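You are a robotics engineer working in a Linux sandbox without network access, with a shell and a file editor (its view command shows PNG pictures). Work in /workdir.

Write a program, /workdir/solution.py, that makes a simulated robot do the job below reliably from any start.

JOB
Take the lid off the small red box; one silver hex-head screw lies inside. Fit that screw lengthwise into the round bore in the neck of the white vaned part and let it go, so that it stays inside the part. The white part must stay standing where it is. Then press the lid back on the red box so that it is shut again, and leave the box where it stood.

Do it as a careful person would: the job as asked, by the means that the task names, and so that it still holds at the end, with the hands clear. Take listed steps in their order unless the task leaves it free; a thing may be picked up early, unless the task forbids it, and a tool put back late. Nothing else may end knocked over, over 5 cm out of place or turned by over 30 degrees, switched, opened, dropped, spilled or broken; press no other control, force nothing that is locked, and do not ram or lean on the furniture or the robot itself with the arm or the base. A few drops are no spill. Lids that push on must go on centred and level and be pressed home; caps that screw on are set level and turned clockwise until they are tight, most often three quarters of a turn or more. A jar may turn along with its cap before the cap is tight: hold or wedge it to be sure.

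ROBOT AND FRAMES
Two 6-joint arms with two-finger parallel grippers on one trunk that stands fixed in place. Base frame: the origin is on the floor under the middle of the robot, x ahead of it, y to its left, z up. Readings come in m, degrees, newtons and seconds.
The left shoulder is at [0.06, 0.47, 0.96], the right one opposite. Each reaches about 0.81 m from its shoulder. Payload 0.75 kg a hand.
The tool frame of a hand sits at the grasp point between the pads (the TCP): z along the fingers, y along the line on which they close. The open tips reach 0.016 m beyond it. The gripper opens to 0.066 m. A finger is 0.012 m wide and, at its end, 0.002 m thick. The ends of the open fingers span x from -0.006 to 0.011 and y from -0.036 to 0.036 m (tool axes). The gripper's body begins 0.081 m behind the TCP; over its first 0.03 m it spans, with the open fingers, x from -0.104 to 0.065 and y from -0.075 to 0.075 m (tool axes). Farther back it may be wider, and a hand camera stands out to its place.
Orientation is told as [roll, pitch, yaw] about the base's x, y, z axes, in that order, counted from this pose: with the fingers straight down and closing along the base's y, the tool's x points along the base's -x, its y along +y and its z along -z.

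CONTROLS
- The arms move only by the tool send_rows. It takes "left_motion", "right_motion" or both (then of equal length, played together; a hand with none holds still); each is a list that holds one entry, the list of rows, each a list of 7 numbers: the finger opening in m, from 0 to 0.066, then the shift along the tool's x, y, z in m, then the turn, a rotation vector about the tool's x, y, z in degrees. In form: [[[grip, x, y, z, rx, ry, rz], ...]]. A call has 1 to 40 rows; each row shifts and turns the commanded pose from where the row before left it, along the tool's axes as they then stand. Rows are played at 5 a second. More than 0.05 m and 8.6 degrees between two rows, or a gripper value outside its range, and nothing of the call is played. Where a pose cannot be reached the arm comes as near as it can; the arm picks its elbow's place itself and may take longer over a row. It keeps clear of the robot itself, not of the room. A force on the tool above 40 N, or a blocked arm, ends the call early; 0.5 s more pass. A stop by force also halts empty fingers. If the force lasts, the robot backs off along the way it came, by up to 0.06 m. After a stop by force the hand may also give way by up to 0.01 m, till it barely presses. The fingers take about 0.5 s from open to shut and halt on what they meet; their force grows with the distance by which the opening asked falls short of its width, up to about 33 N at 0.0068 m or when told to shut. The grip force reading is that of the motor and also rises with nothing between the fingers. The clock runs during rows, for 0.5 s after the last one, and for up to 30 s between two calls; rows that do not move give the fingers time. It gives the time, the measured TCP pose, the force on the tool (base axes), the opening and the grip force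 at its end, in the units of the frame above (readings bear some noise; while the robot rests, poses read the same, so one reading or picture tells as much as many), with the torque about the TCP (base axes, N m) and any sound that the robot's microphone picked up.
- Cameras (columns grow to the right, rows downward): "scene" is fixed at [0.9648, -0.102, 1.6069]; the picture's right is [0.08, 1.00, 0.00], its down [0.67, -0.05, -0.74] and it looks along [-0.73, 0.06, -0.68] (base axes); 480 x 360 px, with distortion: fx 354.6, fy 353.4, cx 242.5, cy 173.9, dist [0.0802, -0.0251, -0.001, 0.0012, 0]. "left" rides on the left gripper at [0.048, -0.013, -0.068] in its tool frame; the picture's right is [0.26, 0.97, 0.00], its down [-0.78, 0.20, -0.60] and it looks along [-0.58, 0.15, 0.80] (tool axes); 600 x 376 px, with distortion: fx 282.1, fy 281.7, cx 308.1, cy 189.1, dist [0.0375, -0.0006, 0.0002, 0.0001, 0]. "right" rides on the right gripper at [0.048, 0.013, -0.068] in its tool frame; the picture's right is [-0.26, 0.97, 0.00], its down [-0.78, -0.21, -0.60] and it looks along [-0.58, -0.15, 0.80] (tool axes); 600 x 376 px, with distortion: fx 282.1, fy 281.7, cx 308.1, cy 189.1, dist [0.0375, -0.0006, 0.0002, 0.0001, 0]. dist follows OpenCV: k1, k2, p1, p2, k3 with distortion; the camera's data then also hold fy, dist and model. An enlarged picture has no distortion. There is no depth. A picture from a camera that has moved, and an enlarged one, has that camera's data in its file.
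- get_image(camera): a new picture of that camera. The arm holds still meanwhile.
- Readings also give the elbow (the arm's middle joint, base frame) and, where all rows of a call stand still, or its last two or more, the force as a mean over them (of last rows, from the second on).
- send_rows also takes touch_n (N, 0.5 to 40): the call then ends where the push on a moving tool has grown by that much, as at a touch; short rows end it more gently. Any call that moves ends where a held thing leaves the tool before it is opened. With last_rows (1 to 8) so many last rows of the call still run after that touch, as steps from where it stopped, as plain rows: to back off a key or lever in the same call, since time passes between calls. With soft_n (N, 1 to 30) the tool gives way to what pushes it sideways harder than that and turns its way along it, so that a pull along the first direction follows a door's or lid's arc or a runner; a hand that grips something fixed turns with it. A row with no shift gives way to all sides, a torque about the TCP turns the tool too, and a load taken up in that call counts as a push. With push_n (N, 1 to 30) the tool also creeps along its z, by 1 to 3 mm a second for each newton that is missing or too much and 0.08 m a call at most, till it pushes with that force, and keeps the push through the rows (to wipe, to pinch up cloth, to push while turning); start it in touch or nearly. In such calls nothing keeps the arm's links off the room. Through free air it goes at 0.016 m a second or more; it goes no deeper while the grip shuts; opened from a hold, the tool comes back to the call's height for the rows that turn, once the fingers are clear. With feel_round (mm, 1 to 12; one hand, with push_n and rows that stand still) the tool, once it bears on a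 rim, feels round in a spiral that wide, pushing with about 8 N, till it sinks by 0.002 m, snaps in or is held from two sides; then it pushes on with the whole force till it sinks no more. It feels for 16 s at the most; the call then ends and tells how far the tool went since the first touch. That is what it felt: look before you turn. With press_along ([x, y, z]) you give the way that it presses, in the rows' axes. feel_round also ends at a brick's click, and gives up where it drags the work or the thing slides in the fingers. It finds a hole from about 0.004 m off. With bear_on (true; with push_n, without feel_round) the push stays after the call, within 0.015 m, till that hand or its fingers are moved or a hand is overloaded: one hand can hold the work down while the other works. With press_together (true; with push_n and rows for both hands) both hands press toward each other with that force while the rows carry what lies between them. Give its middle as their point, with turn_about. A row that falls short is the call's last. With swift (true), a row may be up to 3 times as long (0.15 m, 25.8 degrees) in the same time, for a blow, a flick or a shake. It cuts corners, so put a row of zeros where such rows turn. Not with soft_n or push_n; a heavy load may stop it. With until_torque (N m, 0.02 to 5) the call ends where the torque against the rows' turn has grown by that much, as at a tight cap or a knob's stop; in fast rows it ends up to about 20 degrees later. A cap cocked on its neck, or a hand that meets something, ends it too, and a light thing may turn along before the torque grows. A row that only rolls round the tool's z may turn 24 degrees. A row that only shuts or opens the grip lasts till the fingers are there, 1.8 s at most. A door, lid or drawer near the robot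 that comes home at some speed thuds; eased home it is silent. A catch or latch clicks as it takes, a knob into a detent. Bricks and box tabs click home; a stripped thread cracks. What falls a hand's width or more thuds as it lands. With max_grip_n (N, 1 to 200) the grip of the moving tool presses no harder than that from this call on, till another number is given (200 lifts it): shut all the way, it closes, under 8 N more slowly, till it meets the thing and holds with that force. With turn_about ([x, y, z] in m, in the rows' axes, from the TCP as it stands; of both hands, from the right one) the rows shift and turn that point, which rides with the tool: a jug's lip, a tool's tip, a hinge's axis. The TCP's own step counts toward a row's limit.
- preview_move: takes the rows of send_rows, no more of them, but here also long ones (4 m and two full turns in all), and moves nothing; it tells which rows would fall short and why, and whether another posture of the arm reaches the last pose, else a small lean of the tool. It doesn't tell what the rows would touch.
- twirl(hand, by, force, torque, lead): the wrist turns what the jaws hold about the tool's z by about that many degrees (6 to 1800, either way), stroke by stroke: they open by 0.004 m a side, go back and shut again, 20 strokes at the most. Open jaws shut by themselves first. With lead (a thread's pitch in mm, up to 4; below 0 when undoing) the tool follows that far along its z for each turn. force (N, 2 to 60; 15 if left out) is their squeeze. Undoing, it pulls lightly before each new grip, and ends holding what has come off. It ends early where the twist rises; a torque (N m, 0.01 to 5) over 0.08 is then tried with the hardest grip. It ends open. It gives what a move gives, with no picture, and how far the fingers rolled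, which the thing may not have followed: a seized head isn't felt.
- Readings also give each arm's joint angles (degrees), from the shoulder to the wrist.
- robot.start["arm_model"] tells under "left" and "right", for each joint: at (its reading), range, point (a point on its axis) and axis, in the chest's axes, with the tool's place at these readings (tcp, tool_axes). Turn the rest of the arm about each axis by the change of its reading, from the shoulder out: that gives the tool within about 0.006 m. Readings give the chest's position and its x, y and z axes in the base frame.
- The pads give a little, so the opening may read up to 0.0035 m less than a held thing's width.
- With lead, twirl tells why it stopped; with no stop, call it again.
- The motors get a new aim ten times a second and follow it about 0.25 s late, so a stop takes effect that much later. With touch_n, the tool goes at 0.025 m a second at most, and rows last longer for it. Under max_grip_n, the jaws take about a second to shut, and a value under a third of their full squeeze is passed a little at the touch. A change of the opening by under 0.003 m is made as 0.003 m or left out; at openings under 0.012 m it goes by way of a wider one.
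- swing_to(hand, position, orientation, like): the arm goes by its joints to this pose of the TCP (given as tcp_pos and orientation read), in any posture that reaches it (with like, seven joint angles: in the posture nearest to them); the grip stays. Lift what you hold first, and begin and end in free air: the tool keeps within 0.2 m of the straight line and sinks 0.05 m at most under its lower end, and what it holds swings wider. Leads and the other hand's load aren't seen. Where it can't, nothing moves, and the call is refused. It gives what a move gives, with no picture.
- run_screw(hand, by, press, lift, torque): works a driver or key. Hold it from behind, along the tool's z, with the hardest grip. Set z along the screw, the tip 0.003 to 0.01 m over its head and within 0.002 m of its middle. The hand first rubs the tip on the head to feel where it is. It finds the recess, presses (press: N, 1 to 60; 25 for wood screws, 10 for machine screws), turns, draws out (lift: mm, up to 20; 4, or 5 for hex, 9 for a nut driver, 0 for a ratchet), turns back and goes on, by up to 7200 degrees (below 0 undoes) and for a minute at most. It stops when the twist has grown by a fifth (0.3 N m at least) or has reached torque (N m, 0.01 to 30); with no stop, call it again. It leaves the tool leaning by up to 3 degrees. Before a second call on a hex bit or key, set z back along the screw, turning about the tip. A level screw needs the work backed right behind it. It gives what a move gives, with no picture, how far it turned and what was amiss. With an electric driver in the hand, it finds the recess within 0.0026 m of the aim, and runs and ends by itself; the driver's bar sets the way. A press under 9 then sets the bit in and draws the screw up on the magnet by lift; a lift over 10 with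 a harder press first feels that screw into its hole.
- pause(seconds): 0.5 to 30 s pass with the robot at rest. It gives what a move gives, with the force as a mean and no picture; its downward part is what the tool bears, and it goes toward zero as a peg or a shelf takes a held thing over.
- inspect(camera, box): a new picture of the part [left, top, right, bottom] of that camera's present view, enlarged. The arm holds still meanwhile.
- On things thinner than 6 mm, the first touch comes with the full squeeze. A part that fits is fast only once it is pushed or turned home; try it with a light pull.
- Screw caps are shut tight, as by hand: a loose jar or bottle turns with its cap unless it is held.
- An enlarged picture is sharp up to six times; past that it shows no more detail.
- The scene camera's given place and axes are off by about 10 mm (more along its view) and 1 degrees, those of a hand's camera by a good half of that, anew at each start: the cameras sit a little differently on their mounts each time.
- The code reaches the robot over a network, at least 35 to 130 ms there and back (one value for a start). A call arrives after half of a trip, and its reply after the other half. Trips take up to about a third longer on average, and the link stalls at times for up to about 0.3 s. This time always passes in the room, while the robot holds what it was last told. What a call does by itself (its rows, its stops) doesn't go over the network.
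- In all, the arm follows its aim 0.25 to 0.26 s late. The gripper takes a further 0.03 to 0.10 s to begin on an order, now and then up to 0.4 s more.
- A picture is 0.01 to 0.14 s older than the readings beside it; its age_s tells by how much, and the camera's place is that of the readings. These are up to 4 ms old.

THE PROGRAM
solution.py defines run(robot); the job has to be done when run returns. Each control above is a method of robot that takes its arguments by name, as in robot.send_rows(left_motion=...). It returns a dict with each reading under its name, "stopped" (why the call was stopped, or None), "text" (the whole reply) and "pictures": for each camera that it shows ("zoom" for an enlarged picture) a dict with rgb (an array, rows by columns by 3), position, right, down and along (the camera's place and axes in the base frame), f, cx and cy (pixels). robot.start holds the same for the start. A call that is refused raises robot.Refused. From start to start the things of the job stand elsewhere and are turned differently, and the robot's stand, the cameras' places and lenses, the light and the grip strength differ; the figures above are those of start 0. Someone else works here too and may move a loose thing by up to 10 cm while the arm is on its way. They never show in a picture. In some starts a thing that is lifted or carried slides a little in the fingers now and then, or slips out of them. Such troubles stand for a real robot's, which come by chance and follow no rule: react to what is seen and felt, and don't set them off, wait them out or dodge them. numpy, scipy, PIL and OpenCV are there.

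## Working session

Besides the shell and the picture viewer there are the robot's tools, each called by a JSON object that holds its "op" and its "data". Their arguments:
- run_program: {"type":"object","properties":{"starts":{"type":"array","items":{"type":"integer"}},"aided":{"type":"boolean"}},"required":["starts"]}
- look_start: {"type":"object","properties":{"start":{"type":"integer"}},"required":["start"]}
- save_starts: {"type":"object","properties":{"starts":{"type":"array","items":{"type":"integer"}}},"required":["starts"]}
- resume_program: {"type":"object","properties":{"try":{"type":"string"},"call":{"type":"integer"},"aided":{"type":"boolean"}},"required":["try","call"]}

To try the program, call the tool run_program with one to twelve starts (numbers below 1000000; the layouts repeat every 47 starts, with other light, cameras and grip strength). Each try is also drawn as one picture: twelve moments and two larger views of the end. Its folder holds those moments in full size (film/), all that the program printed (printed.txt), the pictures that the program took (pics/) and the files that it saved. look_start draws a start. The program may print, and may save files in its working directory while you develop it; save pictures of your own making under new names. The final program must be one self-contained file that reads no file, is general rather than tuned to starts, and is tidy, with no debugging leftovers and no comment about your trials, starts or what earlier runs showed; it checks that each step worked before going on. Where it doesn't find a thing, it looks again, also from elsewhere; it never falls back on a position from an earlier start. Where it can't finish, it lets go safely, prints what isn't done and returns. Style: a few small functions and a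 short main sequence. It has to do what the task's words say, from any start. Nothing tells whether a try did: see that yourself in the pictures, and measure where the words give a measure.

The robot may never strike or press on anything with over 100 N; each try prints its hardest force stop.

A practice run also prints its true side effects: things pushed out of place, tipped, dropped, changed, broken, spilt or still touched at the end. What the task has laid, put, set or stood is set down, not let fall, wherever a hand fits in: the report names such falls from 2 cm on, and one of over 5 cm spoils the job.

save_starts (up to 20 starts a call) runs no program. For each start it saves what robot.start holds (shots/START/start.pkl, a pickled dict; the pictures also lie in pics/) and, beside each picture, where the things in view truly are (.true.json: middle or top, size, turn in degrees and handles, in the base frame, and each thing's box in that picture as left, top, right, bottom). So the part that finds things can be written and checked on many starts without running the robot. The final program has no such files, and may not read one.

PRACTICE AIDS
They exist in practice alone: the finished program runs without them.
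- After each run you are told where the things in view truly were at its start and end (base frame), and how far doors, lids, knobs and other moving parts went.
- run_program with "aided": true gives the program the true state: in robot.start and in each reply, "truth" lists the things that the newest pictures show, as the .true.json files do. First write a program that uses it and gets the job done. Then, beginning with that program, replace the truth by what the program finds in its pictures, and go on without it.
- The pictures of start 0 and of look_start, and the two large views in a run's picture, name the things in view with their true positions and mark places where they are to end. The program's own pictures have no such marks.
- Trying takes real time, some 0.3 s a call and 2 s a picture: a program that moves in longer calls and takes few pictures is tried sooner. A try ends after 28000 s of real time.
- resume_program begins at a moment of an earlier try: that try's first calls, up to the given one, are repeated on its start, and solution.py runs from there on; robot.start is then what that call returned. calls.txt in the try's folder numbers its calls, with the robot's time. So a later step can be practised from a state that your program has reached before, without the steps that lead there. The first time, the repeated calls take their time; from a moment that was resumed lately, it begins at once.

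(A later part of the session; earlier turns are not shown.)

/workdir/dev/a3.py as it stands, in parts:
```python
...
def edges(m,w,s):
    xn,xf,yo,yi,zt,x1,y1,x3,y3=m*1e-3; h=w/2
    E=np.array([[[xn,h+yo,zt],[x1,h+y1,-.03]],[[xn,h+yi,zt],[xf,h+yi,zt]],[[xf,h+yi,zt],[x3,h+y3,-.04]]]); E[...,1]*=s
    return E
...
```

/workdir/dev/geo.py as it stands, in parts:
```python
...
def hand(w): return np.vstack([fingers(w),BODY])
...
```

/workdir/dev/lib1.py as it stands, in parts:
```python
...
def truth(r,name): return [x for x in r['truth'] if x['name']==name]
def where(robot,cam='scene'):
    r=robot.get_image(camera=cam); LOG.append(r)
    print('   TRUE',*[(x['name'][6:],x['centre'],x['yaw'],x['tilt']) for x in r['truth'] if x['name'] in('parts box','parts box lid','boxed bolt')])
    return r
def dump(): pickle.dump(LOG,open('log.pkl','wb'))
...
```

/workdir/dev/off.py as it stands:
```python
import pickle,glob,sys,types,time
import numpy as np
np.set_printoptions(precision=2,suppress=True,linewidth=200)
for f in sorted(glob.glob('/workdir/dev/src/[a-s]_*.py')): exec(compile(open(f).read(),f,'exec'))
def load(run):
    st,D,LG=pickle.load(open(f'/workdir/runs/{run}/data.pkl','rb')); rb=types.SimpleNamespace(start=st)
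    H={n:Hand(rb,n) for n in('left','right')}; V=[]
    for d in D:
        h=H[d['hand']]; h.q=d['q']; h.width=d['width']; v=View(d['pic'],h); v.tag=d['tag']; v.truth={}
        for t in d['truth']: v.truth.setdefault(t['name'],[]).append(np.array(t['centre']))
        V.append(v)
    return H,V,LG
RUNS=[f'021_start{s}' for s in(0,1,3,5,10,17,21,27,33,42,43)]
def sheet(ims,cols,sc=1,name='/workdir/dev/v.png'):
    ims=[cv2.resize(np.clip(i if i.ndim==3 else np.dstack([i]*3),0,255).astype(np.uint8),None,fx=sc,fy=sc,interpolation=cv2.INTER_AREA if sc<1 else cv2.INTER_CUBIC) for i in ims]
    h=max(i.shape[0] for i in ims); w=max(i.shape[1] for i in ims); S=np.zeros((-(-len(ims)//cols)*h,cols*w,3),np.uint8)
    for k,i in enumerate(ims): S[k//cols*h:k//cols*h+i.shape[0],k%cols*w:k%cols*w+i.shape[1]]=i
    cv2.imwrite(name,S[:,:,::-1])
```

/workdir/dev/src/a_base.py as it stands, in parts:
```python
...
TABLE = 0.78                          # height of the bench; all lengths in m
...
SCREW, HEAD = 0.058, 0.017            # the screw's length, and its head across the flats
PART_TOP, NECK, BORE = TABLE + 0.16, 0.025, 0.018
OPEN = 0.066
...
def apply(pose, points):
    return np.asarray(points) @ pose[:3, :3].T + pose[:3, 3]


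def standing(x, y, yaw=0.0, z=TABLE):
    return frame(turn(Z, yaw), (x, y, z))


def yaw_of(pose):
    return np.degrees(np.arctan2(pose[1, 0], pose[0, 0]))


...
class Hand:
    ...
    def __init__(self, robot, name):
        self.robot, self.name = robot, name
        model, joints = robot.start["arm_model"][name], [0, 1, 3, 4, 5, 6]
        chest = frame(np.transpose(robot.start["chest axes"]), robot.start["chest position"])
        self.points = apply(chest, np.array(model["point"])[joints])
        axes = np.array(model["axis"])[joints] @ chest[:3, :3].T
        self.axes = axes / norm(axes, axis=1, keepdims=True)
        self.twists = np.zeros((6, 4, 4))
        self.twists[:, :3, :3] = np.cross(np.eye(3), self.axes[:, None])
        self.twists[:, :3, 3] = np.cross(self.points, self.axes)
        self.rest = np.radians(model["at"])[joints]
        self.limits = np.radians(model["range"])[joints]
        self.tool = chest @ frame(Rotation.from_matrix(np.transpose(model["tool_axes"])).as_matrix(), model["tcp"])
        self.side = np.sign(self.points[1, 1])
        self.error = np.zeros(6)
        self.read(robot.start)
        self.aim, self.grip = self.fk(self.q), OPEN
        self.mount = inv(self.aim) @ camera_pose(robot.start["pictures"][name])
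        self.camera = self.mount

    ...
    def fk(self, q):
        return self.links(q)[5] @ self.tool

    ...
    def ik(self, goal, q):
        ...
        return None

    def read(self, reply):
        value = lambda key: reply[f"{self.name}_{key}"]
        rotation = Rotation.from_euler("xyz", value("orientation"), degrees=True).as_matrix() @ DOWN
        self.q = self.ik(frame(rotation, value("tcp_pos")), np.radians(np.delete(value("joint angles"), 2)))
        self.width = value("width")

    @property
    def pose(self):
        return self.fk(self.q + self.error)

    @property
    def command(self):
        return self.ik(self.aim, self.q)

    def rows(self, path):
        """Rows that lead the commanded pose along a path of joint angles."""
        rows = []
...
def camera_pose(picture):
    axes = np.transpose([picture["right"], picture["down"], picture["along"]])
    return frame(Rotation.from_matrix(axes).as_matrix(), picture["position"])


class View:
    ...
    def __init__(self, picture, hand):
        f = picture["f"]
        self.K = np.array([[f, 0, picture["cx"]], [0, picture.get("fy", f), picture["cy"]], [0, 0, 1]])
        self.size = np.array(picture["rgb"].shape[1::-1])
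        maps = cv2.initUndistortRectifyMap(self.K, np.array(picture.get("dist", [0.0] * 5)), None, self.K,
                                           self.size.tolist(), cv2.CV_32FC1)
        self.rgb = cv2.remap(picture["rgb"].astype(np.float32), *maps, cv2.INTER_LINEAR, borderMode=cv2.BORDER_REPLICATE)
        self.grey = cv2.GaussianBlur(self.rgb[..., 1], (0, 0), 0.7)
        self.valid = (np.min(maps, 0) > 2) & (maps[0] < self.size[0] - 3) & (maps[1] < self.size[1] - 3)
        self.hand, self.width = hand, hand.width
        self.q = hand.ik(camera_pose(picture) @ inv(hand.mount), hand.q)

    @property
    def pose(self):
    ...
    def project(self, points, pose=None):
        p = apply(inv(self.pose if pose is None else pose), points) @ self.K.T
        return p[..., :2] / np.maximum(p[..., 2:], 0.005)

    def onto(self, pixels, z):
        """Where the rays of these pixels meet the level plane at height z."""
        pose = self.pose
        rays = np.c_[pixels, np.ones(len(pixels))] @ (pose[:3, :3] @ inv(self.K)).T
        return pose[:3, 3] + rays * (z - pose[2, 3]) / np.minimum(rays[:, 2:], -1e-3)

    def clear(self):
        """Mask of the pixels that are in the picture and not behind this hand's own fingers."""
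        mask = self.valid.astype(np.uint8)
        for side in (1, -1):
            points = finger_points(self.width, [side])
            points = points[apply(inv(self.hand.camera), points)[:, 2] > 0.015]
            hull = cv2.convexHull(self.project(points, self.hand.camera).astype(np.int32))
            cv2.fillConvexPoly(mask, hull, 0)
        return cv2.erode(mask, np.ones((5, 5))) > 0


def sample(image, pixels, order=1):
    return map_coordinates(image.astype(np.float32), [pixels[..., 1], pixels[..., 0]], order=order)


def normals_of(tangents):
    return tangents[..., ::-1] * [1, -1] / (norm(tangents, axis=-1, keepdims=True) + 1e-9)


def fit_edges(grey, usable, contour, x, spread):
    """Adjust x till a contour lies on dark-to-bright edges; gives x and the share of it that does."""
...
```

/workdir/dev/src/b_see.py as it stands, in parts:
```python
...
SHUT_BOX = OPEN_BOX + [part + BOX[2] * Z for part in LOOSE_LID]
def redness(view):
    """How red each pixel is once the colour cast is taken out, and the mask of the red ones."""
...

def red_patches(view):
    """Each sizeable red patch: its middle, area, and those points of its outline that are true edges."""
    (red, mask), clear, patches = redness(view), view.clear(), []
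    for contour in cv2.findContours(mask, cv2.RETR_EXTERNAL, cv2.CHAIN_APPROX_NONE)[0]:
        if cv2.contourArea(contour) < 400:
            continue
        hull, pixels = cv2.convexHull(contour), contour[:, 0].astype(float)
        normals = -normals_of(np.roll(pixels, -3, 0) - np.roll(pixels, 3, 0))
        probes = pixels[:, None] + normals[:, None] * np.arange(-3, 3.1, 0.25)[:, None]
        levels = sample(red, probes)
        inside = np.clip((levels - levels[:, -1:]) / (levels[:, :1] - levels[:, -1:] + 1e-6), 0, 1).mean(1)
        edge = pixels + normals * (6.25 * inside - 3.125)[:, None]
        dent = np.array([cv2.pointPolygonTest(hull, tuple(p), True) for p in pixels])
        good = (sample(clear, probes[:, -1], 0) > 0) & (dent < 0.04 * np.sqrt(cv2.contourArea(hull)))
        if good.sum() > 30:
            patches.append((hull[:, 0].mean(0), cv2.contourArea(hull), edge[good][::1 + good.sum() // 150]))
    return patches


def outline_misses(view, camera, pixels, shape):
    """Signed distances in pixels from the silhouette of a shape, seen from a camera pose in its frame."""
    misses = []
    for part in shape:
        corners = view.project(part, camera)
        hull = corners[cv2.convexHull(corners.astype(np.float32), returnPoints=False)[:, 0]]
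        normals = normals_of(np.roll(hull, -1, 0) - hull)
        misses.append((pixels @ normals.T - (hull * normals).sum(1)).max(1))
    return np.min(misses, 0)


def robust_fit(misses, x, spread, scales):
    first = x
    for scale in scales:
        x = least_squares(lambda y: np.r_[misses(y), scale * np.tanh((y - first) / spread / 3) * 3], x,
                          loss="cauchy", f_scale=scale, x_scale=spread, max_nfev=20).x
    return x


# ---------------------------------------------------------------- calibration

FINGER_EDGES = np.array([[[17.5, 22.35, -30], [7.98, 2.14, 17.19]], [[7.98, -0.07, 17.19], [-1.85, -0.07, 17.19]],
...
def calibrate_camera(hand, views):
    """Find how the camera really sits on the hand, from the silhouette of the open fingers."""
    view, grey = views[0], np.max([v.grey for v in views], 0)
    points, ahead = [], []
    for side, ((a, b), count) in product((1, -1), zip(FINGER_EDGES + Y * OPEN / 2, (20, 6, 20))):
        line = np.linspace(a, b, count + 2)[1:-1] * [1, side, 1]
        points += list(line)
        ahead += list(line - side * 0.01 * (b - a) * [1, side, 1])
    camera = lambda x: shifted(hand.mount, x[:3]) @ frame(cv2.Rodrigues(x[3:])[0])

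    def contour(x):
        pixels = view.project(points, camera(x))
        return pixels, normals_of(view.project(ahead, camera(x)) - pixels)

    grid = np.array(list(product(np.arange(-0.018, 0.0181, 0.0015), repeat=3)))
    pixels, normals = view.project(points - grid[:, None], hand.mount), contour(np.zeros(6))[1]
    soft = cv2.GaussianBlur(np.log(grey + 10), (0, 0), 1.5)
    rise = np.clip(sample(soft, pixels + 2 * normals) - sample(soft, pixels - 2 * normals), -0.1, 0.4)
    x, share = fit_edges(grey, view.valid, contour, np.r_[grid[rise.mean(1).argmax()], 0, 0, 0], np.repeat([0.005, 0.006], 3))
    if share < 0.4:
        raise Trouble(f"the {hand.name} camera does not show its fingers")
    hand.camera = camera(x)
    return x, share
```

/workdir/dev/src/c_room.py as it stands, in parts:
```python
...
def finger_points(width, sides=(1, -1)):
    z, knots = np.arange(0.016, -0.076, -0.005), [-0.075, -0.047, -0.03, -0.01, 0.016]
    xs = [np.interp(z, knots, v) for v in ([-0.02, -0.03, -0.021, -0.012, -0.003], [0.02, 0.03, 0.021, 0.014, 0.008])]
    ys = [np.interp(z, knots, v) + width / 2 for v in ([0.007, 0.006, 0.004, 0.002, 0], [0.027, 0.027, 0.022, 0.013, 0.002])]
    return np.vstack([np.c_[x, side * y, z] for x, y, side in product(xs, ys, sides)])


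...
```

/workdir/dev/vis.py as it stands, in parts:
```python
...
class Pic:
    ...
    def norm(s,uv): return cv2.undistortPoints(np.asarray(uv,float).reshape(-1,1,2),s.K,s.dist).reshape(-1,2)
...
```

View /workdir/dev/v.png

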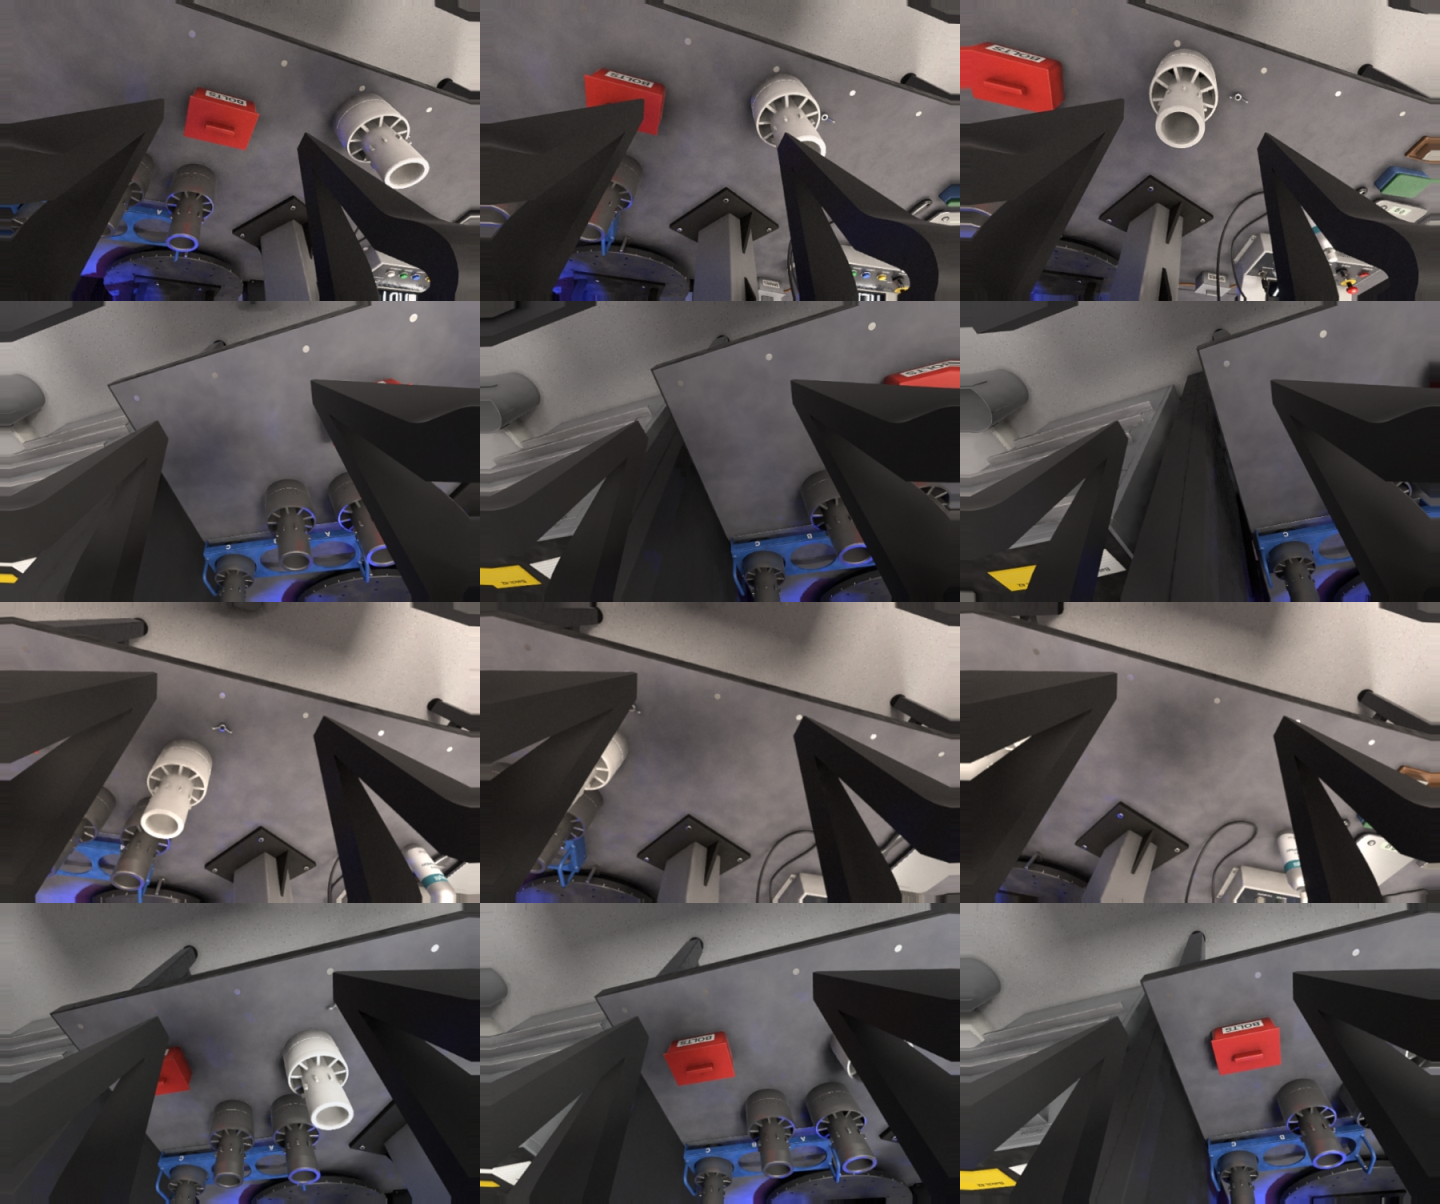

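```bash
cd /workdir && python3 - <<'EOF'
import re
p='dev/src/a_base.py'; s=open(p).read()
s=s.replace("""        self.error = np.zeros(6)
""","""        self.error = self.usual_error = np.zeros(6)
""")
old=s[s.index("        self.valid = (np.min(maps"):s.index("    @property\n    def pose(self):\n        return self.hand.fk(self.q + self.hand.error) @ self.hand.camera")]
new='''        self.valid = (np.min(maps, 0) > 2) & (maps[0] < self.size[0] - 3) & (maps[1] < self.size[1] - 3)
        self.hand, self.width = hand, hand.width
        self.q = hand.ik(camera_pose(picture) @ inv(hand.mount), hand.q)

'''
s=s.replace(old,new)
old=s[s.index("    def clear(self):"):s.index("def sample(")]
new='''    def covered(self, points, margin=2):
        """Mask of what a convex body, given by its points, covers of the picture."""
        mask, points = np.zeros(self.valid.shape, np.uint8), points[apply(inv(self.pose), points)[:, 2] > 0.015]
        if len(points) > 2:
            cv2.fillConvexPoly(mask, cv2.convexHull(self.project(points).astype(np.int32)), 1)
        return cv2.dilate(mask, np.ones((2 * margin + 1,) * 2)) > 0

    def clear(self, bodies=()):
        """Mask of the pixels that are hidden neither by this hand's fingers nor by the given bodies."""
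        tool = self.pose @ inv(self.hand.camera)
        fingers = [self.covered(apply(tool, finger_points(self.width, [side]))) for side in (1, -1)]
        return self.valid & ~np.any(fingers + [self.covered(body, 6) for body in bodies], 0)


'''
s=s.replace(old,new); open(p,'w').write(s)

p='dev/src/b_see.py'; s=open(p).read()
old=s[s.index("def red_patches"):s.index("def outline_misses")]
new='''def red_patches(view, hidden=()):
    """Each sizeable red patch: its convex hull, and those points of its outline that are true edges."""
    (red, mask), clear, patches = redness(view), view.clear(hidden), []
    for contour in cv2.findContours(mask * clear, cv2.RETR_EXTERNAL, cv2.CHAIN_APPROX_NONE)[0]:
        if cv2.contourArea(contour) < 400:
            continue
        hull, pixels = cv2.convexHull(contour), contour[:, 0].astype(float)
        normals = -normals_of(np.roll(pixels, -3, 0) - np.roll(pixels, 3, 0))
        probes = pixels[:, None] + normals[:, None] * np.arange(-3, 3.1, 0.25)[:, None]
        levels = sample(red, probes)
        inside = np.clip((levels - levels[:, -1:]) / (levels[:, :1] - levels[:, -1:] + 1e-6), 0, 1).mean(1)
        edge = pixels + normals * (6.25 * inside - 3.125)[:, None]
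        dent = np.array([cv2.pointPolygonTest(hull, tuple(p), True) for p in pixels])
        good = (sample(clear, probes[:, -1], 0) > 0) & (dent < 0.04 * np.sqrt(cv2.contourArea(hull)))
        if good.sum() > 30:
            patches.append((hull[:, 0], edge[good][::1 + good.sum() // 150]))
    return patches


'''
s=s.replace(old,new)
s=s.replace("    hand.camera = camera(x)\n    return x, share\n","    hand.camera = camera(x)\n")
s=s.replace('''# ---------------------------------------------------------------- calibration
''','''def fit_red(sightings, shape, pose):
    """Fit the place of a red thing together with the joint errors of the arms that saw it.
    Gives its pose, those errors, and by how many pixels the worst of the outlines misses."""
    hands = list(dict.fromkeys(view.hand for view, _ in sightings))
    errors = lambda x: dict(zip(hands, x[3:].reshape(-1, 6)))
    place = lambda x: standing(*x[:3], pose[2, 3])

    def misses(x):
        return [outline_misses(view, inv(place(x)) @ view.hand.fk(view.q + errors(x)[view.hand]) @ view.hand.camera,
                               pixels, shape) for view, pixels in sightings]

    x = robust_fit(lambda x: np.concatenate(misses(x)), np.r_[pose[:2, 3], yaw_of(pose), np.ravel([h.usual_error for h in hands])],
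                   np.r_[0.03, 0.03, 15, [0.02] * 6 * len(hands)], (20, 5, 2, 0.7))
    return place(x), errors(x), max(np.percentile(np.abs(m), 70) for m in misses(x))


def red_candidates(view, shape, hidden=(), z=TABLE):
    """Rough poses of those red patches that are about as large as the shape, with their edge points."""
    found = []
    for hull, pixels in red_patches(view, hidden):
        (x, y), (a, b), angle = cv2.minAreaRect(view.onto(hull, z + np.mean(shape[0][:, 2]))[:, :2].astype(np.float32))
        if 0.06 < max(a, b) < 0.22 and 0.03 < min(a, b) < 0.17:
            found.append((standing(x, y, (angle + 90 * (a > b) + 90) % 180 - 90, z), pixels))
    return found


# ---------------------------------------------------------------- the white part and the bench

def circle(radius, z, count=36):
    angles = np.linspace(0, 2 * np.pi, count, endpoint=False)
    return np.c_[radius * np.cos(angles), radius * np.sin(angles), np.full(count, z)]


def grid(low, high, gap):
    xs, ys = np.meshgrid(np.arange(low[0], high[0], gap), np.arange(low[1], high[1], gap), indexing="ij")
    return np.dstack([xs, ys, np.zeros_like(xs)])


def spot_part(view, hidden=()):
    """The likeliest place of the white part's mouth in a view, and how well it stands out there."""
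    places, clear = grid((0.2, -0.4), (0.68, 0.55), 0.003).reshape(-1, 1, 3), view.clear(hidden)
    places = places[sample(clear, view.project(places[:, 0] + PART_TOP * Z), 0) > 0]
    light = np.log(cv2.GaussianBlur(view.rgb.min(2), (0, 0), 1.2) + 15)
    level = lambda radius, z: sample(np.where(clear, light, np.median(light[clear])), view.project(places + circle(radius, z, 16)))
    rim = level((NECK + BORE) / 2, PART_TOP)
    mouth = np.minimum(rim - level(BORE - 0.005, PART_TOP), 0.4).mean(1) + np.minimum(rim - level(NECK + 0.005, PART_TOP), 0.4).mean(1)
    score = mouth * np.maximum(np.minimum(np.median(rim, 1), np.median(level(0.035, TABLE + 0.075), 1) + 0.4) - np.median(light[clear]), 0)
    return (places[score.argmax(), 0] + PART_TOP * Z, score.max()) if len(places) else (None, 0)


def fit_mouth(view, mouth, hidden=()):
    """Refine the middle of the bore's mouth from the two edges of its bright rim."""
    def contour(x):
        pixels = [view.project(x + circle(radius, 0, 60)) for radius in (BORE, NECK)]
        normals = [side * normals_of(np.roll(p, -1, 0) - np.roll(p, 1, 0)) for p, side in zip(pixels, (1, -1))]
        return np.vstack(pixels), np.vstack(normals)

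    return fit_edges(view.grey, view.clear(hidden), contour, mouth, np.array([0.02, 0.02, 0.008]))


# ---------------------------------------------------------------- calibration
''')
open(p,'w').write(s)
EOF
cat > dev/b4.py <<'EOF'
exec(open('/workdir/dev/off.py').read())
import os
def calibrated(run):
    H,V,LG=load(run); f=f'/workdir/dev/cal_{run}.pkl'
    box=[v.truth['parts box'][0] for v in V if 'parts box' in v.truth][-1]; box[2]=TABLE
    if os.path.exists(f): C,pose=pickle.load(open(f,'rb'))
    else:
        for h in H.values(): calibrate_camera(h,[v for v in V if v.hand is h and v.tag=='survey'])
        S=[]
        for v in V:
            if v.tag=='low': continue
            c=red_candidates(v,SHUT_BOX); c=[x for x in c if norm(x[0][:3,3]-box)<.08]
            if c: S.append((v,c[0][1])); p0=c[0][0]
        t=time.time(); pose,E,worst=fit_red(S,SHUT_BOX,p0)
        print(run,len(S),'box',(pose[:3,3]-box)*1e3,round(yaw_of(pose),1),'worst',round(worst,2),round(time.time()-t,1),*[np.degrees(e) for e in E.values()])
        C={h.name:(h.camera,E[h]) for h in H.values()}; pickle.dump((C,pose),open(f,'wb'))
    for h in H.values(): h.camera,h.error=C[h.name]; h.usual_error=h.error
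    return H,V,pose
if __name__=='__main__':
  for run in RUNS:
    H,V,pose=calibrated(run)
    for v in V:
        if v.tag!='survey': continue
        t=time.time(); m,s=spot_part(v); w=v.truth.get('calibration master',[np.zeros(3)])[0]
        x,sh=fit_mouth(v,m)
        print('  ',v.hand.name[0],'score %.2f'%s,(m-w)[:2]*1e3,'fit',(x-np.r_[w[:2],PART_TOP])*1e3,round(sh,2),round(time.time()-t,1))
EOF
python3 dev/b4.py
```

```text
021_start0 10 box [4.37 3.76 0.  ] 0.0 worst 1.06 0.7 [ 0.4  -0.82  0.33 -1.93  0.2   2.44] [-2.18 -0.37  0.21  3.44  2.61 -0.2 ]
   l score 0.22 [-8.  5.] fit [-11.8    5.8   -0.36] 0.1 0.1
   l score 0.10 [-122.   71.] fit [-120.79   96.15  -21.87] 0.09 0.1
   l score 0.11 [-152.  179.] fit [-152.16  177.39   -3.93] 0.1 0.1
   r score 0.08 [-161. -577.] fit [-158.06 -573.14    1.07] 0.03 0.1
   r score 0.08 [-164. -703.] fit [-164.5  -701.83   -4.81] 0.07 0.1
   r score 0.04 [ -68. -484.] fit [ -68. -484.    0.] 0.0 0.1
021_start1 12 box [ 3.33 -2.39  0.  ] -0.3 worst 1.5 0.8 [ 0.98 -0.89  1.2  -2.33 -2.13 -0.78] [ 0.29 -0.21  0.38 -2.31 -0.48 -0.09]
   l score 0.32 [1. 0.] fit [ 30.98  10.85 -29.23] 0.48 0.1
   l score 0.21 [1. 3.] fit [ 29.97  -5.57 -30.12] 0.47 0.1
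   l score 0.08 [124. 360.] fit [139.96 357.24  -4.71] 0.17 0.1
   r score 0.06 [-188. -363.] fit [-181.94 -362.7    -4.53] 0.12 0.1
   r score 0.08 [-203. -504.] fit [-199.81 -507.6     5.51] 0.08 0.1
   r score 0.04 [-176. -531.] fit [-174.9  -529.26    5.49] 0.04 0.1
021_start3 10 box [ 3.89 -5.29  0.  ] -0.6 worst 0.82 0.9 [-0.97 -0.45  0.34  0.58 -0.28 -1.7 ] [-1.58 -1.37  1.47  4.09  0.35 -1.92]
   l score 0.21 [-3. -1.] fit [ 40.92 -11.18 -34.7 ] 0.48 0.1
   l score 0.10 [-300.  350.] fit [-301.67  349.2    -1.15] 0.02 0.1
   l score 0.07 [-288.  467.] fit [-286.38  471.65   -8.24] 0.04 0.1
   r score 0.27 [ 6. -4.] fit [ 55.6    4.73 -36.88] 0.47 0.1
   r score 0.05 [-213. -106.] fit [-210.83 -102.53   -2.42] 0.04 0.1
   r score 0.04 [-231. -301.] fit [-232.81 -299.58    1.53] 0.08 0.1
021_start5 10 box [-26.1    9.26   0.  ] -90.4 worst 30.24 2.0 [-0.24 -0.21  0.51  2.87  0.07  0.69] [ 4.14 -3.23  3.51 -3.03 -5.64 -5.77]
   l score 0.11 [-170.  -95.] fit [-168.43  -94.72    0.68] 0.02 0.1
   l score 0.25 [ -5. -14.] fit [ -0.06 -16.91  -2.06] 0.13 0.1
   l score 0.13 [-8. -2.] fit [ 16.41  -6.4  -36.14] 0.51 0.1
   r score 0.07 [ -95. -239.] fit [ -77.95 -222.98  -28.13] 0.13 0.1
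   r score 0.05 [-113. -650.] fit [-110.49 -652.75    0.75] 0.02 0.1
   r score 0.06 [-101. -677.] fit [-104.48 -671.     10.96] 0.1 0.1
021_start10 13 box [7.79 4.74 0.  ] 0.3 worst 2.33 1.1 [ 1.01 -0.    0.49 -4.85 -1.8  -0.15] [-0.4  -0.74  0.67  1.85 -2.8  -4.32]
   l score 0.34 [4. 2.] fit [ 39.98  20.34 -29.46] 0.46 0.1
   l score 0.24 [4. 8.] fit [ 37.09   2.07 -30.09] 0.39 0.1
   l score 0.10 [-200.  341.] fit [-198.19  344.64   -6.93] 0.06 0.1
   r score 0.07 [-182. -121.] fit [-177.26 -124.38    4.39] 0.08 0.1
   r score 0.04 [-182. -289.] fit [-185.83 -286.02   -2.5 ] 0.04 0.1
   r score 0.03 [-182. -418.] fit [-179.62 -417.91   -1.3 ] 0.02 0.1
021_start17 10 box [ 0.26 -1.14  0.  ] -0.5 worst 0.95 0.7 [-0.67 -0.66  0.52  0.48  1.08  0.88] [ 0.59 -0.98  1.24 -1.64 -0.26  1.86]
   l score 0.18 [-3. -3.] fit [ 11.54  15.1  -30.86] 0.5 0.1
   l score 0.18 [-6.  3.] fit [ 10.55  -2.36 -32.81] 0.32 0.1
   l score 0.13 [-105.  345.] fit [-106.11  358.11  -17.62] 0.05 0.1
   r score 0.14 [-33. -72.] fit [-34.25 -79.25  15.7 ] 0.21 0.1
   r score 0.08 [-123. -510.] fit [-125.34 -510.23    0.13] 0.04 0.1
   r score 0.03 [ -24. -309.] fit [ -25.28 -314.81   10.88] 0.09 0.1
021_start21 12 box [ 2.34 -2.13  0.  ] -0.3 worst 1.97 1.0 [-0.62 -0.49  0.33  1.75 -0.12  1.68] [ 0.76 -0.59  1.1  -3.38 -1.09 -2.78]
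   l score 0.17 [ 2. -4.] fit [ 40.27  26.2  -36.2 ] 0.28 0.1
   l score 0.27 [-1. -1.] fit [ 34.24   4.78 -32.18] 0.51 0.1
   l score 0.19 [-1.  5.] fit [-9.95 13.34 10.62] 0.16 0.1
   r score 0.13 [-229. -451.] fit [-226.14 -451.96   -4.6 ] 0.04 0.1
   r score 0.08 [-232. -589.] fit [-230.63 -590.01   -1.93] 0.02 0.1
   r score 0.02 [-217. -622.] fit [-216.7  -618.41    9.64] 0.09 0.1
021_start27 9 box [ 7.   -1.24  0.  ] -0.4 worst 0.65 0.7 [-1.95 -0.83  0.98  4.33 -0.35 -1.87] [-0.56 -0.95  1.41  0.52 -1.49 -1.06]
   l score 0.26 [ 1. -1.] fit [ 30.67  15.53 -30.97] 0.53 0.1
   l score 0.20 [-2.  2.] fit [ 30.08  -2.11 -32.94] 0.48 0.1
   l score 0.09 [-173.  326.] fit [-174.25  343.49  -18.83] 0.14 0.1
   r score 0.10 [-77. -73.] fit [-81.71 -71.16  -5.98] 0.18 0.1
   r score 0.05 [-203. -523.] fit [-201.69 -530.57  -13.46] 0.03 0.1
   r score 0.04 [-149. -562.] fit [-153.05 -557.39   20.47] 0.13 0.1
021_start33 11 box [-6.41 -1.37  0.  ] -0.2 worst 1.47 0.9 [ 0.38 -1.25  1.66 -0.83  0.64  1.76] [-0.85 -0.71  0.79  1.19  2.2  -4.85]
   l score 0.12 [-64.  26.] fit [-49.63  24.91 -37.03] 0.25 0.1
   l score 0.17 [-67.  80.] fit [-70.45  87.72  17.51] 0.15 0.1
   l score 0.11 [-163.  503.] fit [-165.8   496.94    0.28] 0.04 0.1
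   r score 0.18 [-37. -31.] fit [-37.27 -31.55   9.9 ] 0.18 0.1
   r score 0.09 [-145. -370.] fit [-145.47 -378.05    1.54] 0.08 0.1
   r score 0.05 [ -85. -169.] fit [ -78.8  -145.49  -30.8 ] 0.08 0.1
021_start42 12 box [0.34 0.47 0.  ] 0.1 worst 1.38 0.9 [-0.14 -1.78  1.99  0.12  0.4  -1.54] [ 0.29 -0.39  0.14 -0.92  0.47 -0.18]
   l score 0.11 [-217.  298.] fit [-217.07  298.04    0.  ] 0.01 0.1
   l score 0.11 [-217.  424.] fit [-210.65  431.57   -4.21] 0.06 0.1
   l score 0.11 [-223.  547.] fit [-219.27  547.31    4.78] 0.08 0.1
   r score 0.22 [-1.  1.] fit [ 27.05  -2.52 -27.06] 0.46 0.1
   r score 0.08 [-208. -296.] fit [-206.27 -297.13   -5.  ] 0.03 0.1
   r score 0.04 [-184. -314.] fit [-185.09 -313.55   -0.05] 0.02 0.1
021_start43 9 box [-0.26  2.68  0.  ] 0.5 worst 8.26 1.2 [-0.9  -0.35 -0.67  0.75  4.88  0.96] [ 0.44 -0.54  0.58 -0.3  -0.67 -1.79]
   l score 0.11 [-182.  306.] fit [-175.07  300.38    6.72] 0.06 0.1
   l score 0.15 [-74.  93.] fit [-71.91  87.23 -15.34] 0.21 0.2
   l score 0.11 [-191.  555.] fit [-187.97  556.4    -0.24] 0.02 0.1
   r score 0.23 [-2.  3.] fit [ 18.97   2.61 -25.13] 0.46 0.1
   r score 0.07 [-77. -54.] fit [-88.01 -62.15  23.57] 0.21 0.1
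   r score 0.04 [ -98. -108.] fit [ -99.79 -104.71   -0.01] 0.06 0.1
```

```bash
cd /workdir && cat > dev/b5.py <<'EOF'
exec(open('/workdir/dev/b4.py').read().split("if __name__")[0])
ims=[]
for run in RUNS:
    if run[-2:] in('t5','43'): continue
    H,V,pose=calibrated(run); best=None
    for v in V:
        if 'calibration master' not in v.truth: continue
        w=np.r_[v.truth['calibration master'][0][:2],PART_TOP]; px=v.project(w+circle(.03,0))
        if sample(v.clear(),px,0).min()>0:
            d=norm(w-v.pose[:3,3])
            if best is None or d<best[0]: best=d,v,w
    if not best: continue
    d,v,w=best; u=v.project(w); k=3.
    M=np.array([[k,0,170-k*u[0]],[0,k,260-k*u[1]]]); im=cv2.warpAffine(v.rgb,M,(340,400),flags=cv2.INTER_CUBIC)
    for r,z in((.025,0),(.018,0),(.05,-.08),(.05,-.16)):
        for p in v.project(w+circle(r,z,24)): cv2.circle(im,tuple(((M@np.r_[p,1])).round().astype(int).tolist()),1,(0,255,0),-1)
    ims.append(im); print(run,round(d,3))
sheet(ims,4,1)
import json
print([t for t in json.load(open('/workdir/shots/1/pics/'+sorted(f for f in os.listdir('/workdir/shots/1/pics') if 'scene.true' in f)[0]))['things'] if 'cal' in t['name']])
EOF
python3 dev/b5.py
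```

```text
021_start0 0.267
021_start1 0.29
021_start3 0.342
021_start10 0.28
021_start17 0.135
021_start21 0.335
021_start27 0.291
021_start33 0.147
021_start42 0.23
[{'name': 'calibration master', 'centre': [0.433, 0.131, 0.86], 'size': [0.1, 0.1, 0.16], 'yaw': 160.0, 'tilt': 0, 'foot_top_z': [0.78, 0.94], 'box': [253, 271, 320, 362]}]
```

View /workdir/dev/v.png

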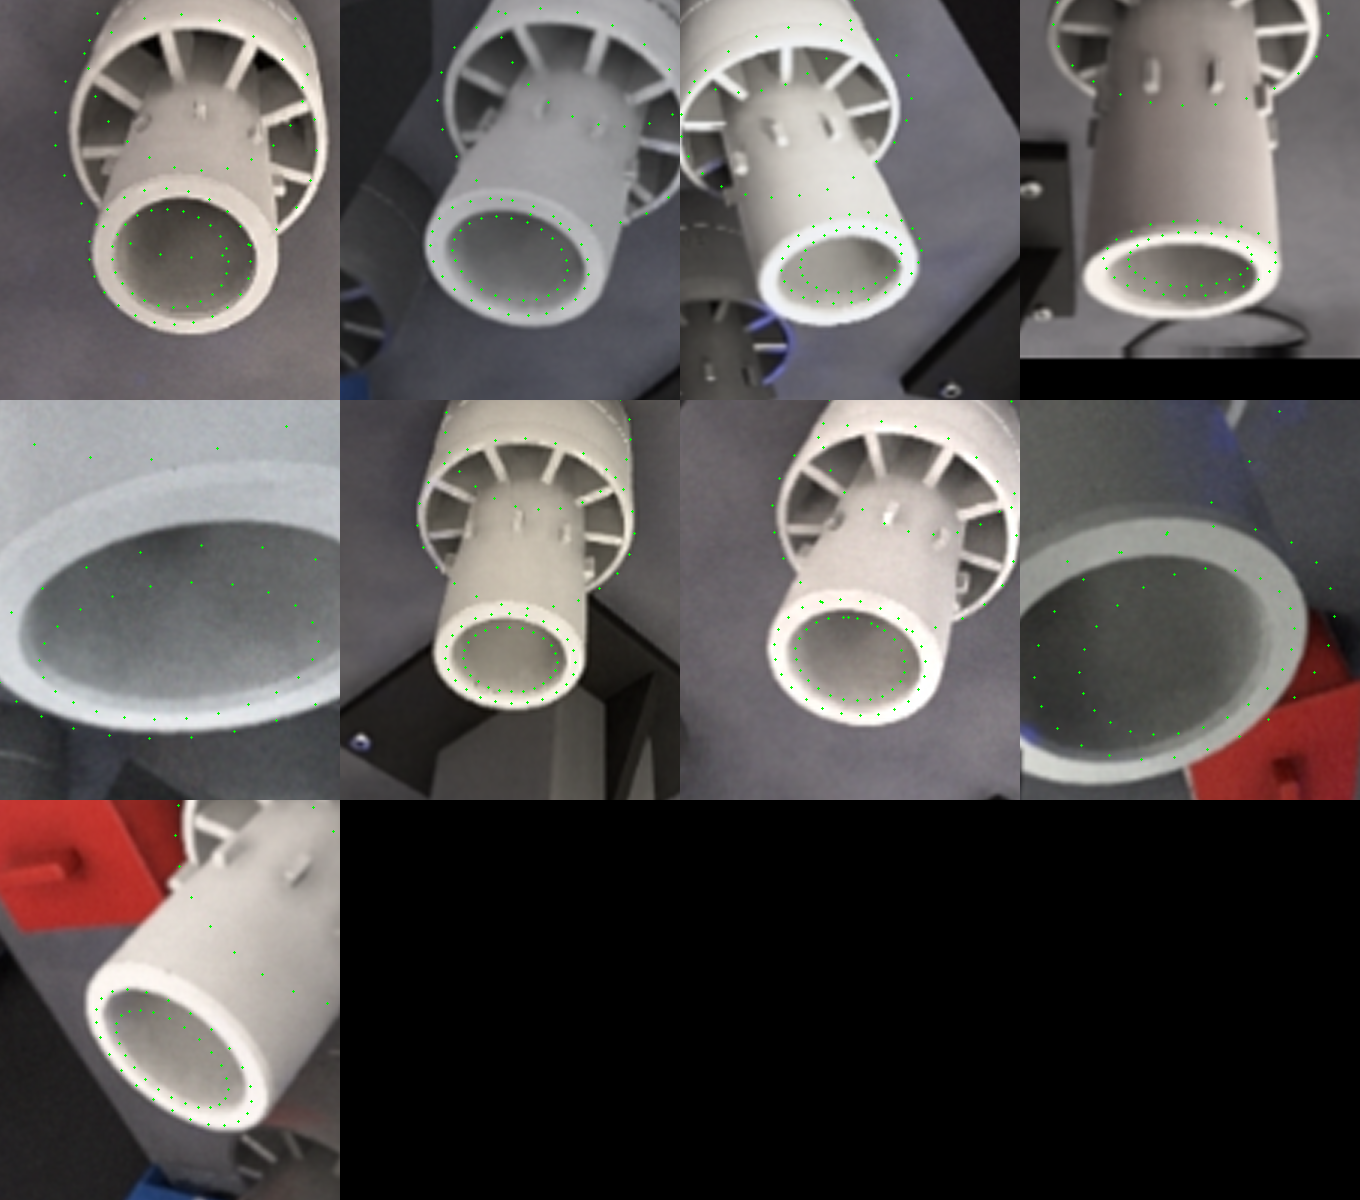

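```bash
cd /workdir && sed -i 's/PART_TOP, NECK, BORE = TABLE + 0.16, 0.025, 0.018/PART_TOP, NECK, BORE = TABLE + 0.16, 0.028, 0.0218/' dev/src/a_base.py && cat > dev/b6.py <<'EOF'
exec(open('/workdir/dev/b4.py').read().split("if __name__")[0])
R=[]
for run in RUNS:
    if run[-2:] in('t5','43'): continue
    H,V,pose=calibrated(run)
    for v in V:
        if 'calibration master' not in v.truth: continue
        w=np.r_[v.truth['calibration master'][0][:2],PART_TOP]; px=v.project(w+circle(.03,0))
        vis=sample(v.clear(),px,0).mean()
        m,s=spot_part(v)
        if m is None: continue
        x,sh=fit_mouth(v,m)
        def contour(x):
            pixels=[v.project(np.r_[x[:2],PART_TOP]+circle(r,0,60)) for r in x[2:]]
            normals=[side*normals_of(np.roll(p,-1,0)-np.roll(p,1,0)) for p,side in zip(pixels,(1,-1))]
            return np.vstack(pixels),np.vstack(normals)
        y,sh2=fit_edges(v.grey,v.clear(),contour,np.r_[m[:2],BORE,NECK],np.array([.02,.02,.005,.005]))
        if vis>.3 or s>.15 or sh>.3: print(run[9:],v.tag,'vis %.2f score %.2f'%(vis,s),(m-w)[:2]*1e3,(x-w)*1e3,round(sh,2),y[2:]*1e3,round(sh2,2))
        if sh2>.6: R.append(y[2:])
print(np.median(R,0)*1e3)
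EOF
python3 dev/b6.py
```

```text
0 survey vis 0.53 score 0.20 [-2.  5.] [-13.93 -12.04  11.05] 0.14 [29.35 22.37] 0.45
0 survey vis 1.00 score 0.26 [-2.  2.] [-4.48 -3.16  4.96] 0.2 [28.89 22.05] 0.98
0 high vis 0.39 score 0.06 [ -77. -208.] [ -64.04 -187.74   -0.08] 0.09 [16.73 33.5 ] 0.17
0 high vis 0.58 score 0.19 [-5.  2.] [-27.76  -9.7    4.24] 0.26 [32.2  20.16] 0.48
0 high vis 0.75 score 0.21 [4. 8.] [10.34  9.56  0.74] 0.28 [29.89 22.03] 0.75
0 high vis 0.00 score 0.10 [238. -22.] [227.65  -7.74  -2.8 ] 0.38 [ 9.52 28.11] 0.5
0 high vis 1.00 score 0.07 [  37. -319.] [  43.12 -312.7    -4.79] 0.04 [20.96 24.29] 0.05
1 survey vis 1.00 score 0.46 [1. 0.] [ 2.25 -7.91  0.49] 0.3 [28.88 21.77] 0.94
1 survey vis 1.00 score 0.39 [1. 3.] [4.31 2.25 3.9 ] 0.24 [29.14 21.69] 0.89
1 high vis 0.78 score 0.36 [1. 0.] [-4.66  2.42  4.75] 0.34 [30.49 22.45] 0.53
1 high vis 1.00 score 0.23 [ 1. -6.] [ 6.78 -9.06 -0.24] 0.29 [29.64 19.14] 0.8
1 high vis 0.92 score 0.10 [-77. -45.] [-76.1  -53.62  -7.25] 0.12 [19.03 26.03] 0.14
1 low vis 0.00 score 0.16 [ -83. -522.] [ -82.53 -521.86    1.14] 0.05 [21.8  27.39] 0.05
1 high vis 0.00 score 0.11 [ -38. -141.] [ -33.73 -127.54   -4.76] 0.42 [20.11 26.93] 0.52
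1 high vis 1.00 score 0.27 [-143. -201.] [-145.3  -213.4     5.33] 0.3 [28.81 24.09] 0.58
1 high vis 0.72 score 0.15 [7. 0.] [18.76  6.22 -1.13] 0.28 [20.03 26.99] 0.32
3 survey vis 1.00 score 0.40 [-3. -1.] [-18.29   0.91   5.5 ] 0.22 [29.6  21.34] 0.9
3 survey vis 1.00 score 0.51 [ 9. -4.] [  4.55 -12.78   4.77] 0.29 [29.46 21.37] 0.92
3 high vis 0.00 score 0.22 [-132. -190.] [-129.08 -242.05  -27.38] 0.22 [17.63 21.24] 0.26
3 high vis 1.00 score 0.28 [ 3. -7.] [12.56 -7.54  0.65] 0.3 [30.72 18.26] 0.82
3 high vis 0.31 score 0.26 [-129. -214.] [-137.17 -238.99   10.75] 0.18 [25.82 29.95] 0.22
3 high vis 0.00 score 0.14 [ 150. -196.] [ 129.7  -203.49    3.15] 0.37 [31.12 20.15] 0.72
10 survey vis 1.00 score 0.56 [4. 5.] [-6.75  5.74  6.05] 0.22 [28.57 21.67] 0.85
10 survey vis 1.00 score 0.48 [1. 5.] [ 0.1  -0.38  2.13] 0.21 [28.76 21.27] 0.87
10 high vis 0.08 score 0.15 [-71. -55.] [-67.09 -53.82  -2.06] 0.16 [22.12 26.22] 0.18
10 high vis 1.00 score 0.45 [4. 2.] [26.74  4.27 -2.28] 0.32 [29.87 19.53] 0.87
10 high vis 1.00 score 0.36 [4. 8.] [-6.14 -3.7   4.01] 0.28 [29.59 22.49] 0.78
10 high vis 0.00 score 0.16 [-131.  125.] [-149.92   64.44   10.06] 0.28 [15.36 30.48] 0.43
10 high vis 1.00 score 0.15 [ 4. -7.] [ 2.4  -5.56 -2.48] 0.35 [31.2 11. ] 0.72
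10 high vis 1.00 score 0.35 [7. 5.] [ 6.77 -2.27  2.93] 0.28 [30.36 20.92] 0.86
10 low vis 1.00 score 0.12 [-92. -76.] [-109.44  -94.61   -3.36] 0.09 [22.03 29.1 ] 0.09
17 survey vis 0.92 score 0.50 [-3. -3.] [-8.86 -7.21  4.1 ] 0.25 [28.9  21.74] 0.91
17 survey vis 0.78 score 0.26 [-3.  3.] [ 4.38  3.49 -2.07] 0.17 [21.97 28.02] 0.23
17 high vis 1.00 score 0.03 [ 273. -249.] [ 279.27 -270.22   -3.48] 0.28 [36.37 13.31] 0.5
17 high vis 0.58 score 0.19 [180. 189.] [134.59 145.56   8.11] 0.31 [23.87 33.64] 0.36
17 high vis 0.39 score 0.13 [ 48. -93.] [ 45.31 -84.01  -0.71] 0.13 [30.94 31.91] 0.18
17 high vis 0.00 score 0.13 [309. 240.] [331.86 258.83   1.51] 0.32 [49.1  23.27] 0.34
17 high vis 0.11 score 0.09 [186. -69.] [266.49  97.19 -27.51] 0.34 [30.21 14.61] 0.4
17 high vis 0.00 score 0.09 [336. 213.] [389.07 260.43   0.11] 0.35 [21.97 88.17] 0.22
21 survey vis 0.53 score 0.16 [ 2. -1.] [ 8.67 -1.85  0.29] 0.18 [28.83 21.93] 0.52
21 survey vis 1.00 score 0.50 [-1.  2.] [-13.85   3.86   7.43] 0.19 [29.27 21.84] 0.98
21 survey vis 0.64 score 0.20 [-4. -1.] [-9.79  4.44  1.65] 0.2 [29.25 21.59] 0.61
21 high vis 0.22 score 0.16 [-43.  17.] [-43.43  26.32   3.73] 0.09 [63.46 50.83] 0.14
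21 high vis 0.56 score 0.13 [-1. -1.] [-5.68 -7.39  0.26] 0.22 [27.3  19.57] 0.38
21 high vis 0.00 score 0.16 [ -43. -163.] [ -36.47 -142.37   -8.28] 0.45 [16.3  25.83] 0.57
21 high vis 0.47 score 0.27 [-160. -208.] [-179.06 -234.05   13.34] 0.35 [27.37 24.17] 0.54
21 high vis 1.00 score 0.09 [ -1. -22.] [-13.76 -44.67   0.79] 0.35 [40.81 11.81] 0.62
21 high vis 1.00 score 0.24 [8. 8.] [  1.32 -25.65   7.3 ] 0.36 [31.26 19.9 ] 0.77
21 low vis 0.00 score 0.07 [  71. -364.] [  81.31 -367.46    3.26] 0.42 [17.12 24.68] 0.42
27 survey vis 0.86 score 0.53 [ 1. -1.] [-16.11  -2.14  12.28] 0.18 [29.05 21.82] 0.91
27 survey vis 1.00 score 0.43 [-2. -1.] [-10.07  -3.69   5.5 ] 0.19 [29.04 21.6 ] 0.96
27 high vis 0.81 score 0.25 [1. 5.] [1.07 8.57 0.81] 0.14 [28.28 22.72] 0.55
27 high vis 1.00 score 0.27 [ 10. -10.] [ 7.38 15.87 -8.14] 0.32 [29.59 19.69] 0.88
27 low vis 0.00 score 0.02 [ 247. -307.] [ 253.35 -303.6     0.24] 0.4 [20.23 27.65] 0.42
33 survey vis 0.33 score 0.12 [-64.  14.] [-69.95  16.33  21.39] 0.2 [25.45 27.93] 0.14
33 survey vis 0.19 score 0.17 [-55.  23.] [-31.17  -7.46 -47.99] 0.09 [27.74 25.57] 0.12
33 survey vis 0.61 score 0.24 [-4. -1.] [-2.3  -0.18  5.6 ] 0.19 [29.31 22.25] 0.6
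33 high vis 0.89 score 0.63 [-7.  2.] [  4.73 -19.24 -25.77] 0.5 [28.46 22.38] 0.87
33 high vis 0.36 score 0.10 [-61.   8.] [-42.78   9.18  -5.78] 0.11 [25.65 29.72] 0.09
33 high vis 0.83 score 0.37 [-7.  2.] [-9.34  4.61  5.49] 0.13 [28.78 22.67] 0.72
33 high vis 1.00 score 0.11 [-31. -73.] [-34.47 -76.09  -4.95] 0.06 [25.85 21.85] 0.1
33 high vis 1.00 score 0.30 [-7. -1.] [ 9.45 15.97 -2.  ] 0.32 [29.97 19.46] 0.68
33 high vis 0.47 score 0.25 [-13. -16.] [-5.95 -1.79  3.09] 0.18 [ 9.89 27.68] 0.27
42 survey vis 1.00 score 0.55 [-1.  1.] [0.55 4.35 5.8 ] 0.31 [29.51 21.91] 0.9
42 high vis 1.00 score 0.64 [-4.  4.] [-0.51 10.83  3.29] 0.31 [30.14 21.54] 0.66
42 high vis 0.39 score 0.08 [-172.   16.] [-182.03   14.49    5.44] 0.32 [23.81 26.51] 0.38
42 high vis 0.61 score 0.30 [-1.  4.] [ 83.33 -70.83 -32.32] 0.32 [29.52 19.83] 0.42
42 high vis 1.00 score 0.45 [-4.  7.] [-8.35 10.09  6.04] 0.34 [30.71 21.22] 0.77
42 high vis 0.53 score 0.15 [-1.  4.] [ 29.45  93.38 -42.5 ] 0.26 [29.7  23.15] 0.4
42 high vis 1.00 score 0.38 [-4.  1.] [-18.25  -7.03   0.93] 0.35 [30.34 19.16] 0.82
42 high vis 0.00 score 0.26 [-112. -170.] [ -89.77 -136.3   -14.86] 0.29 [23.1  29.77] 0.18
[29.59 21.48]
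```

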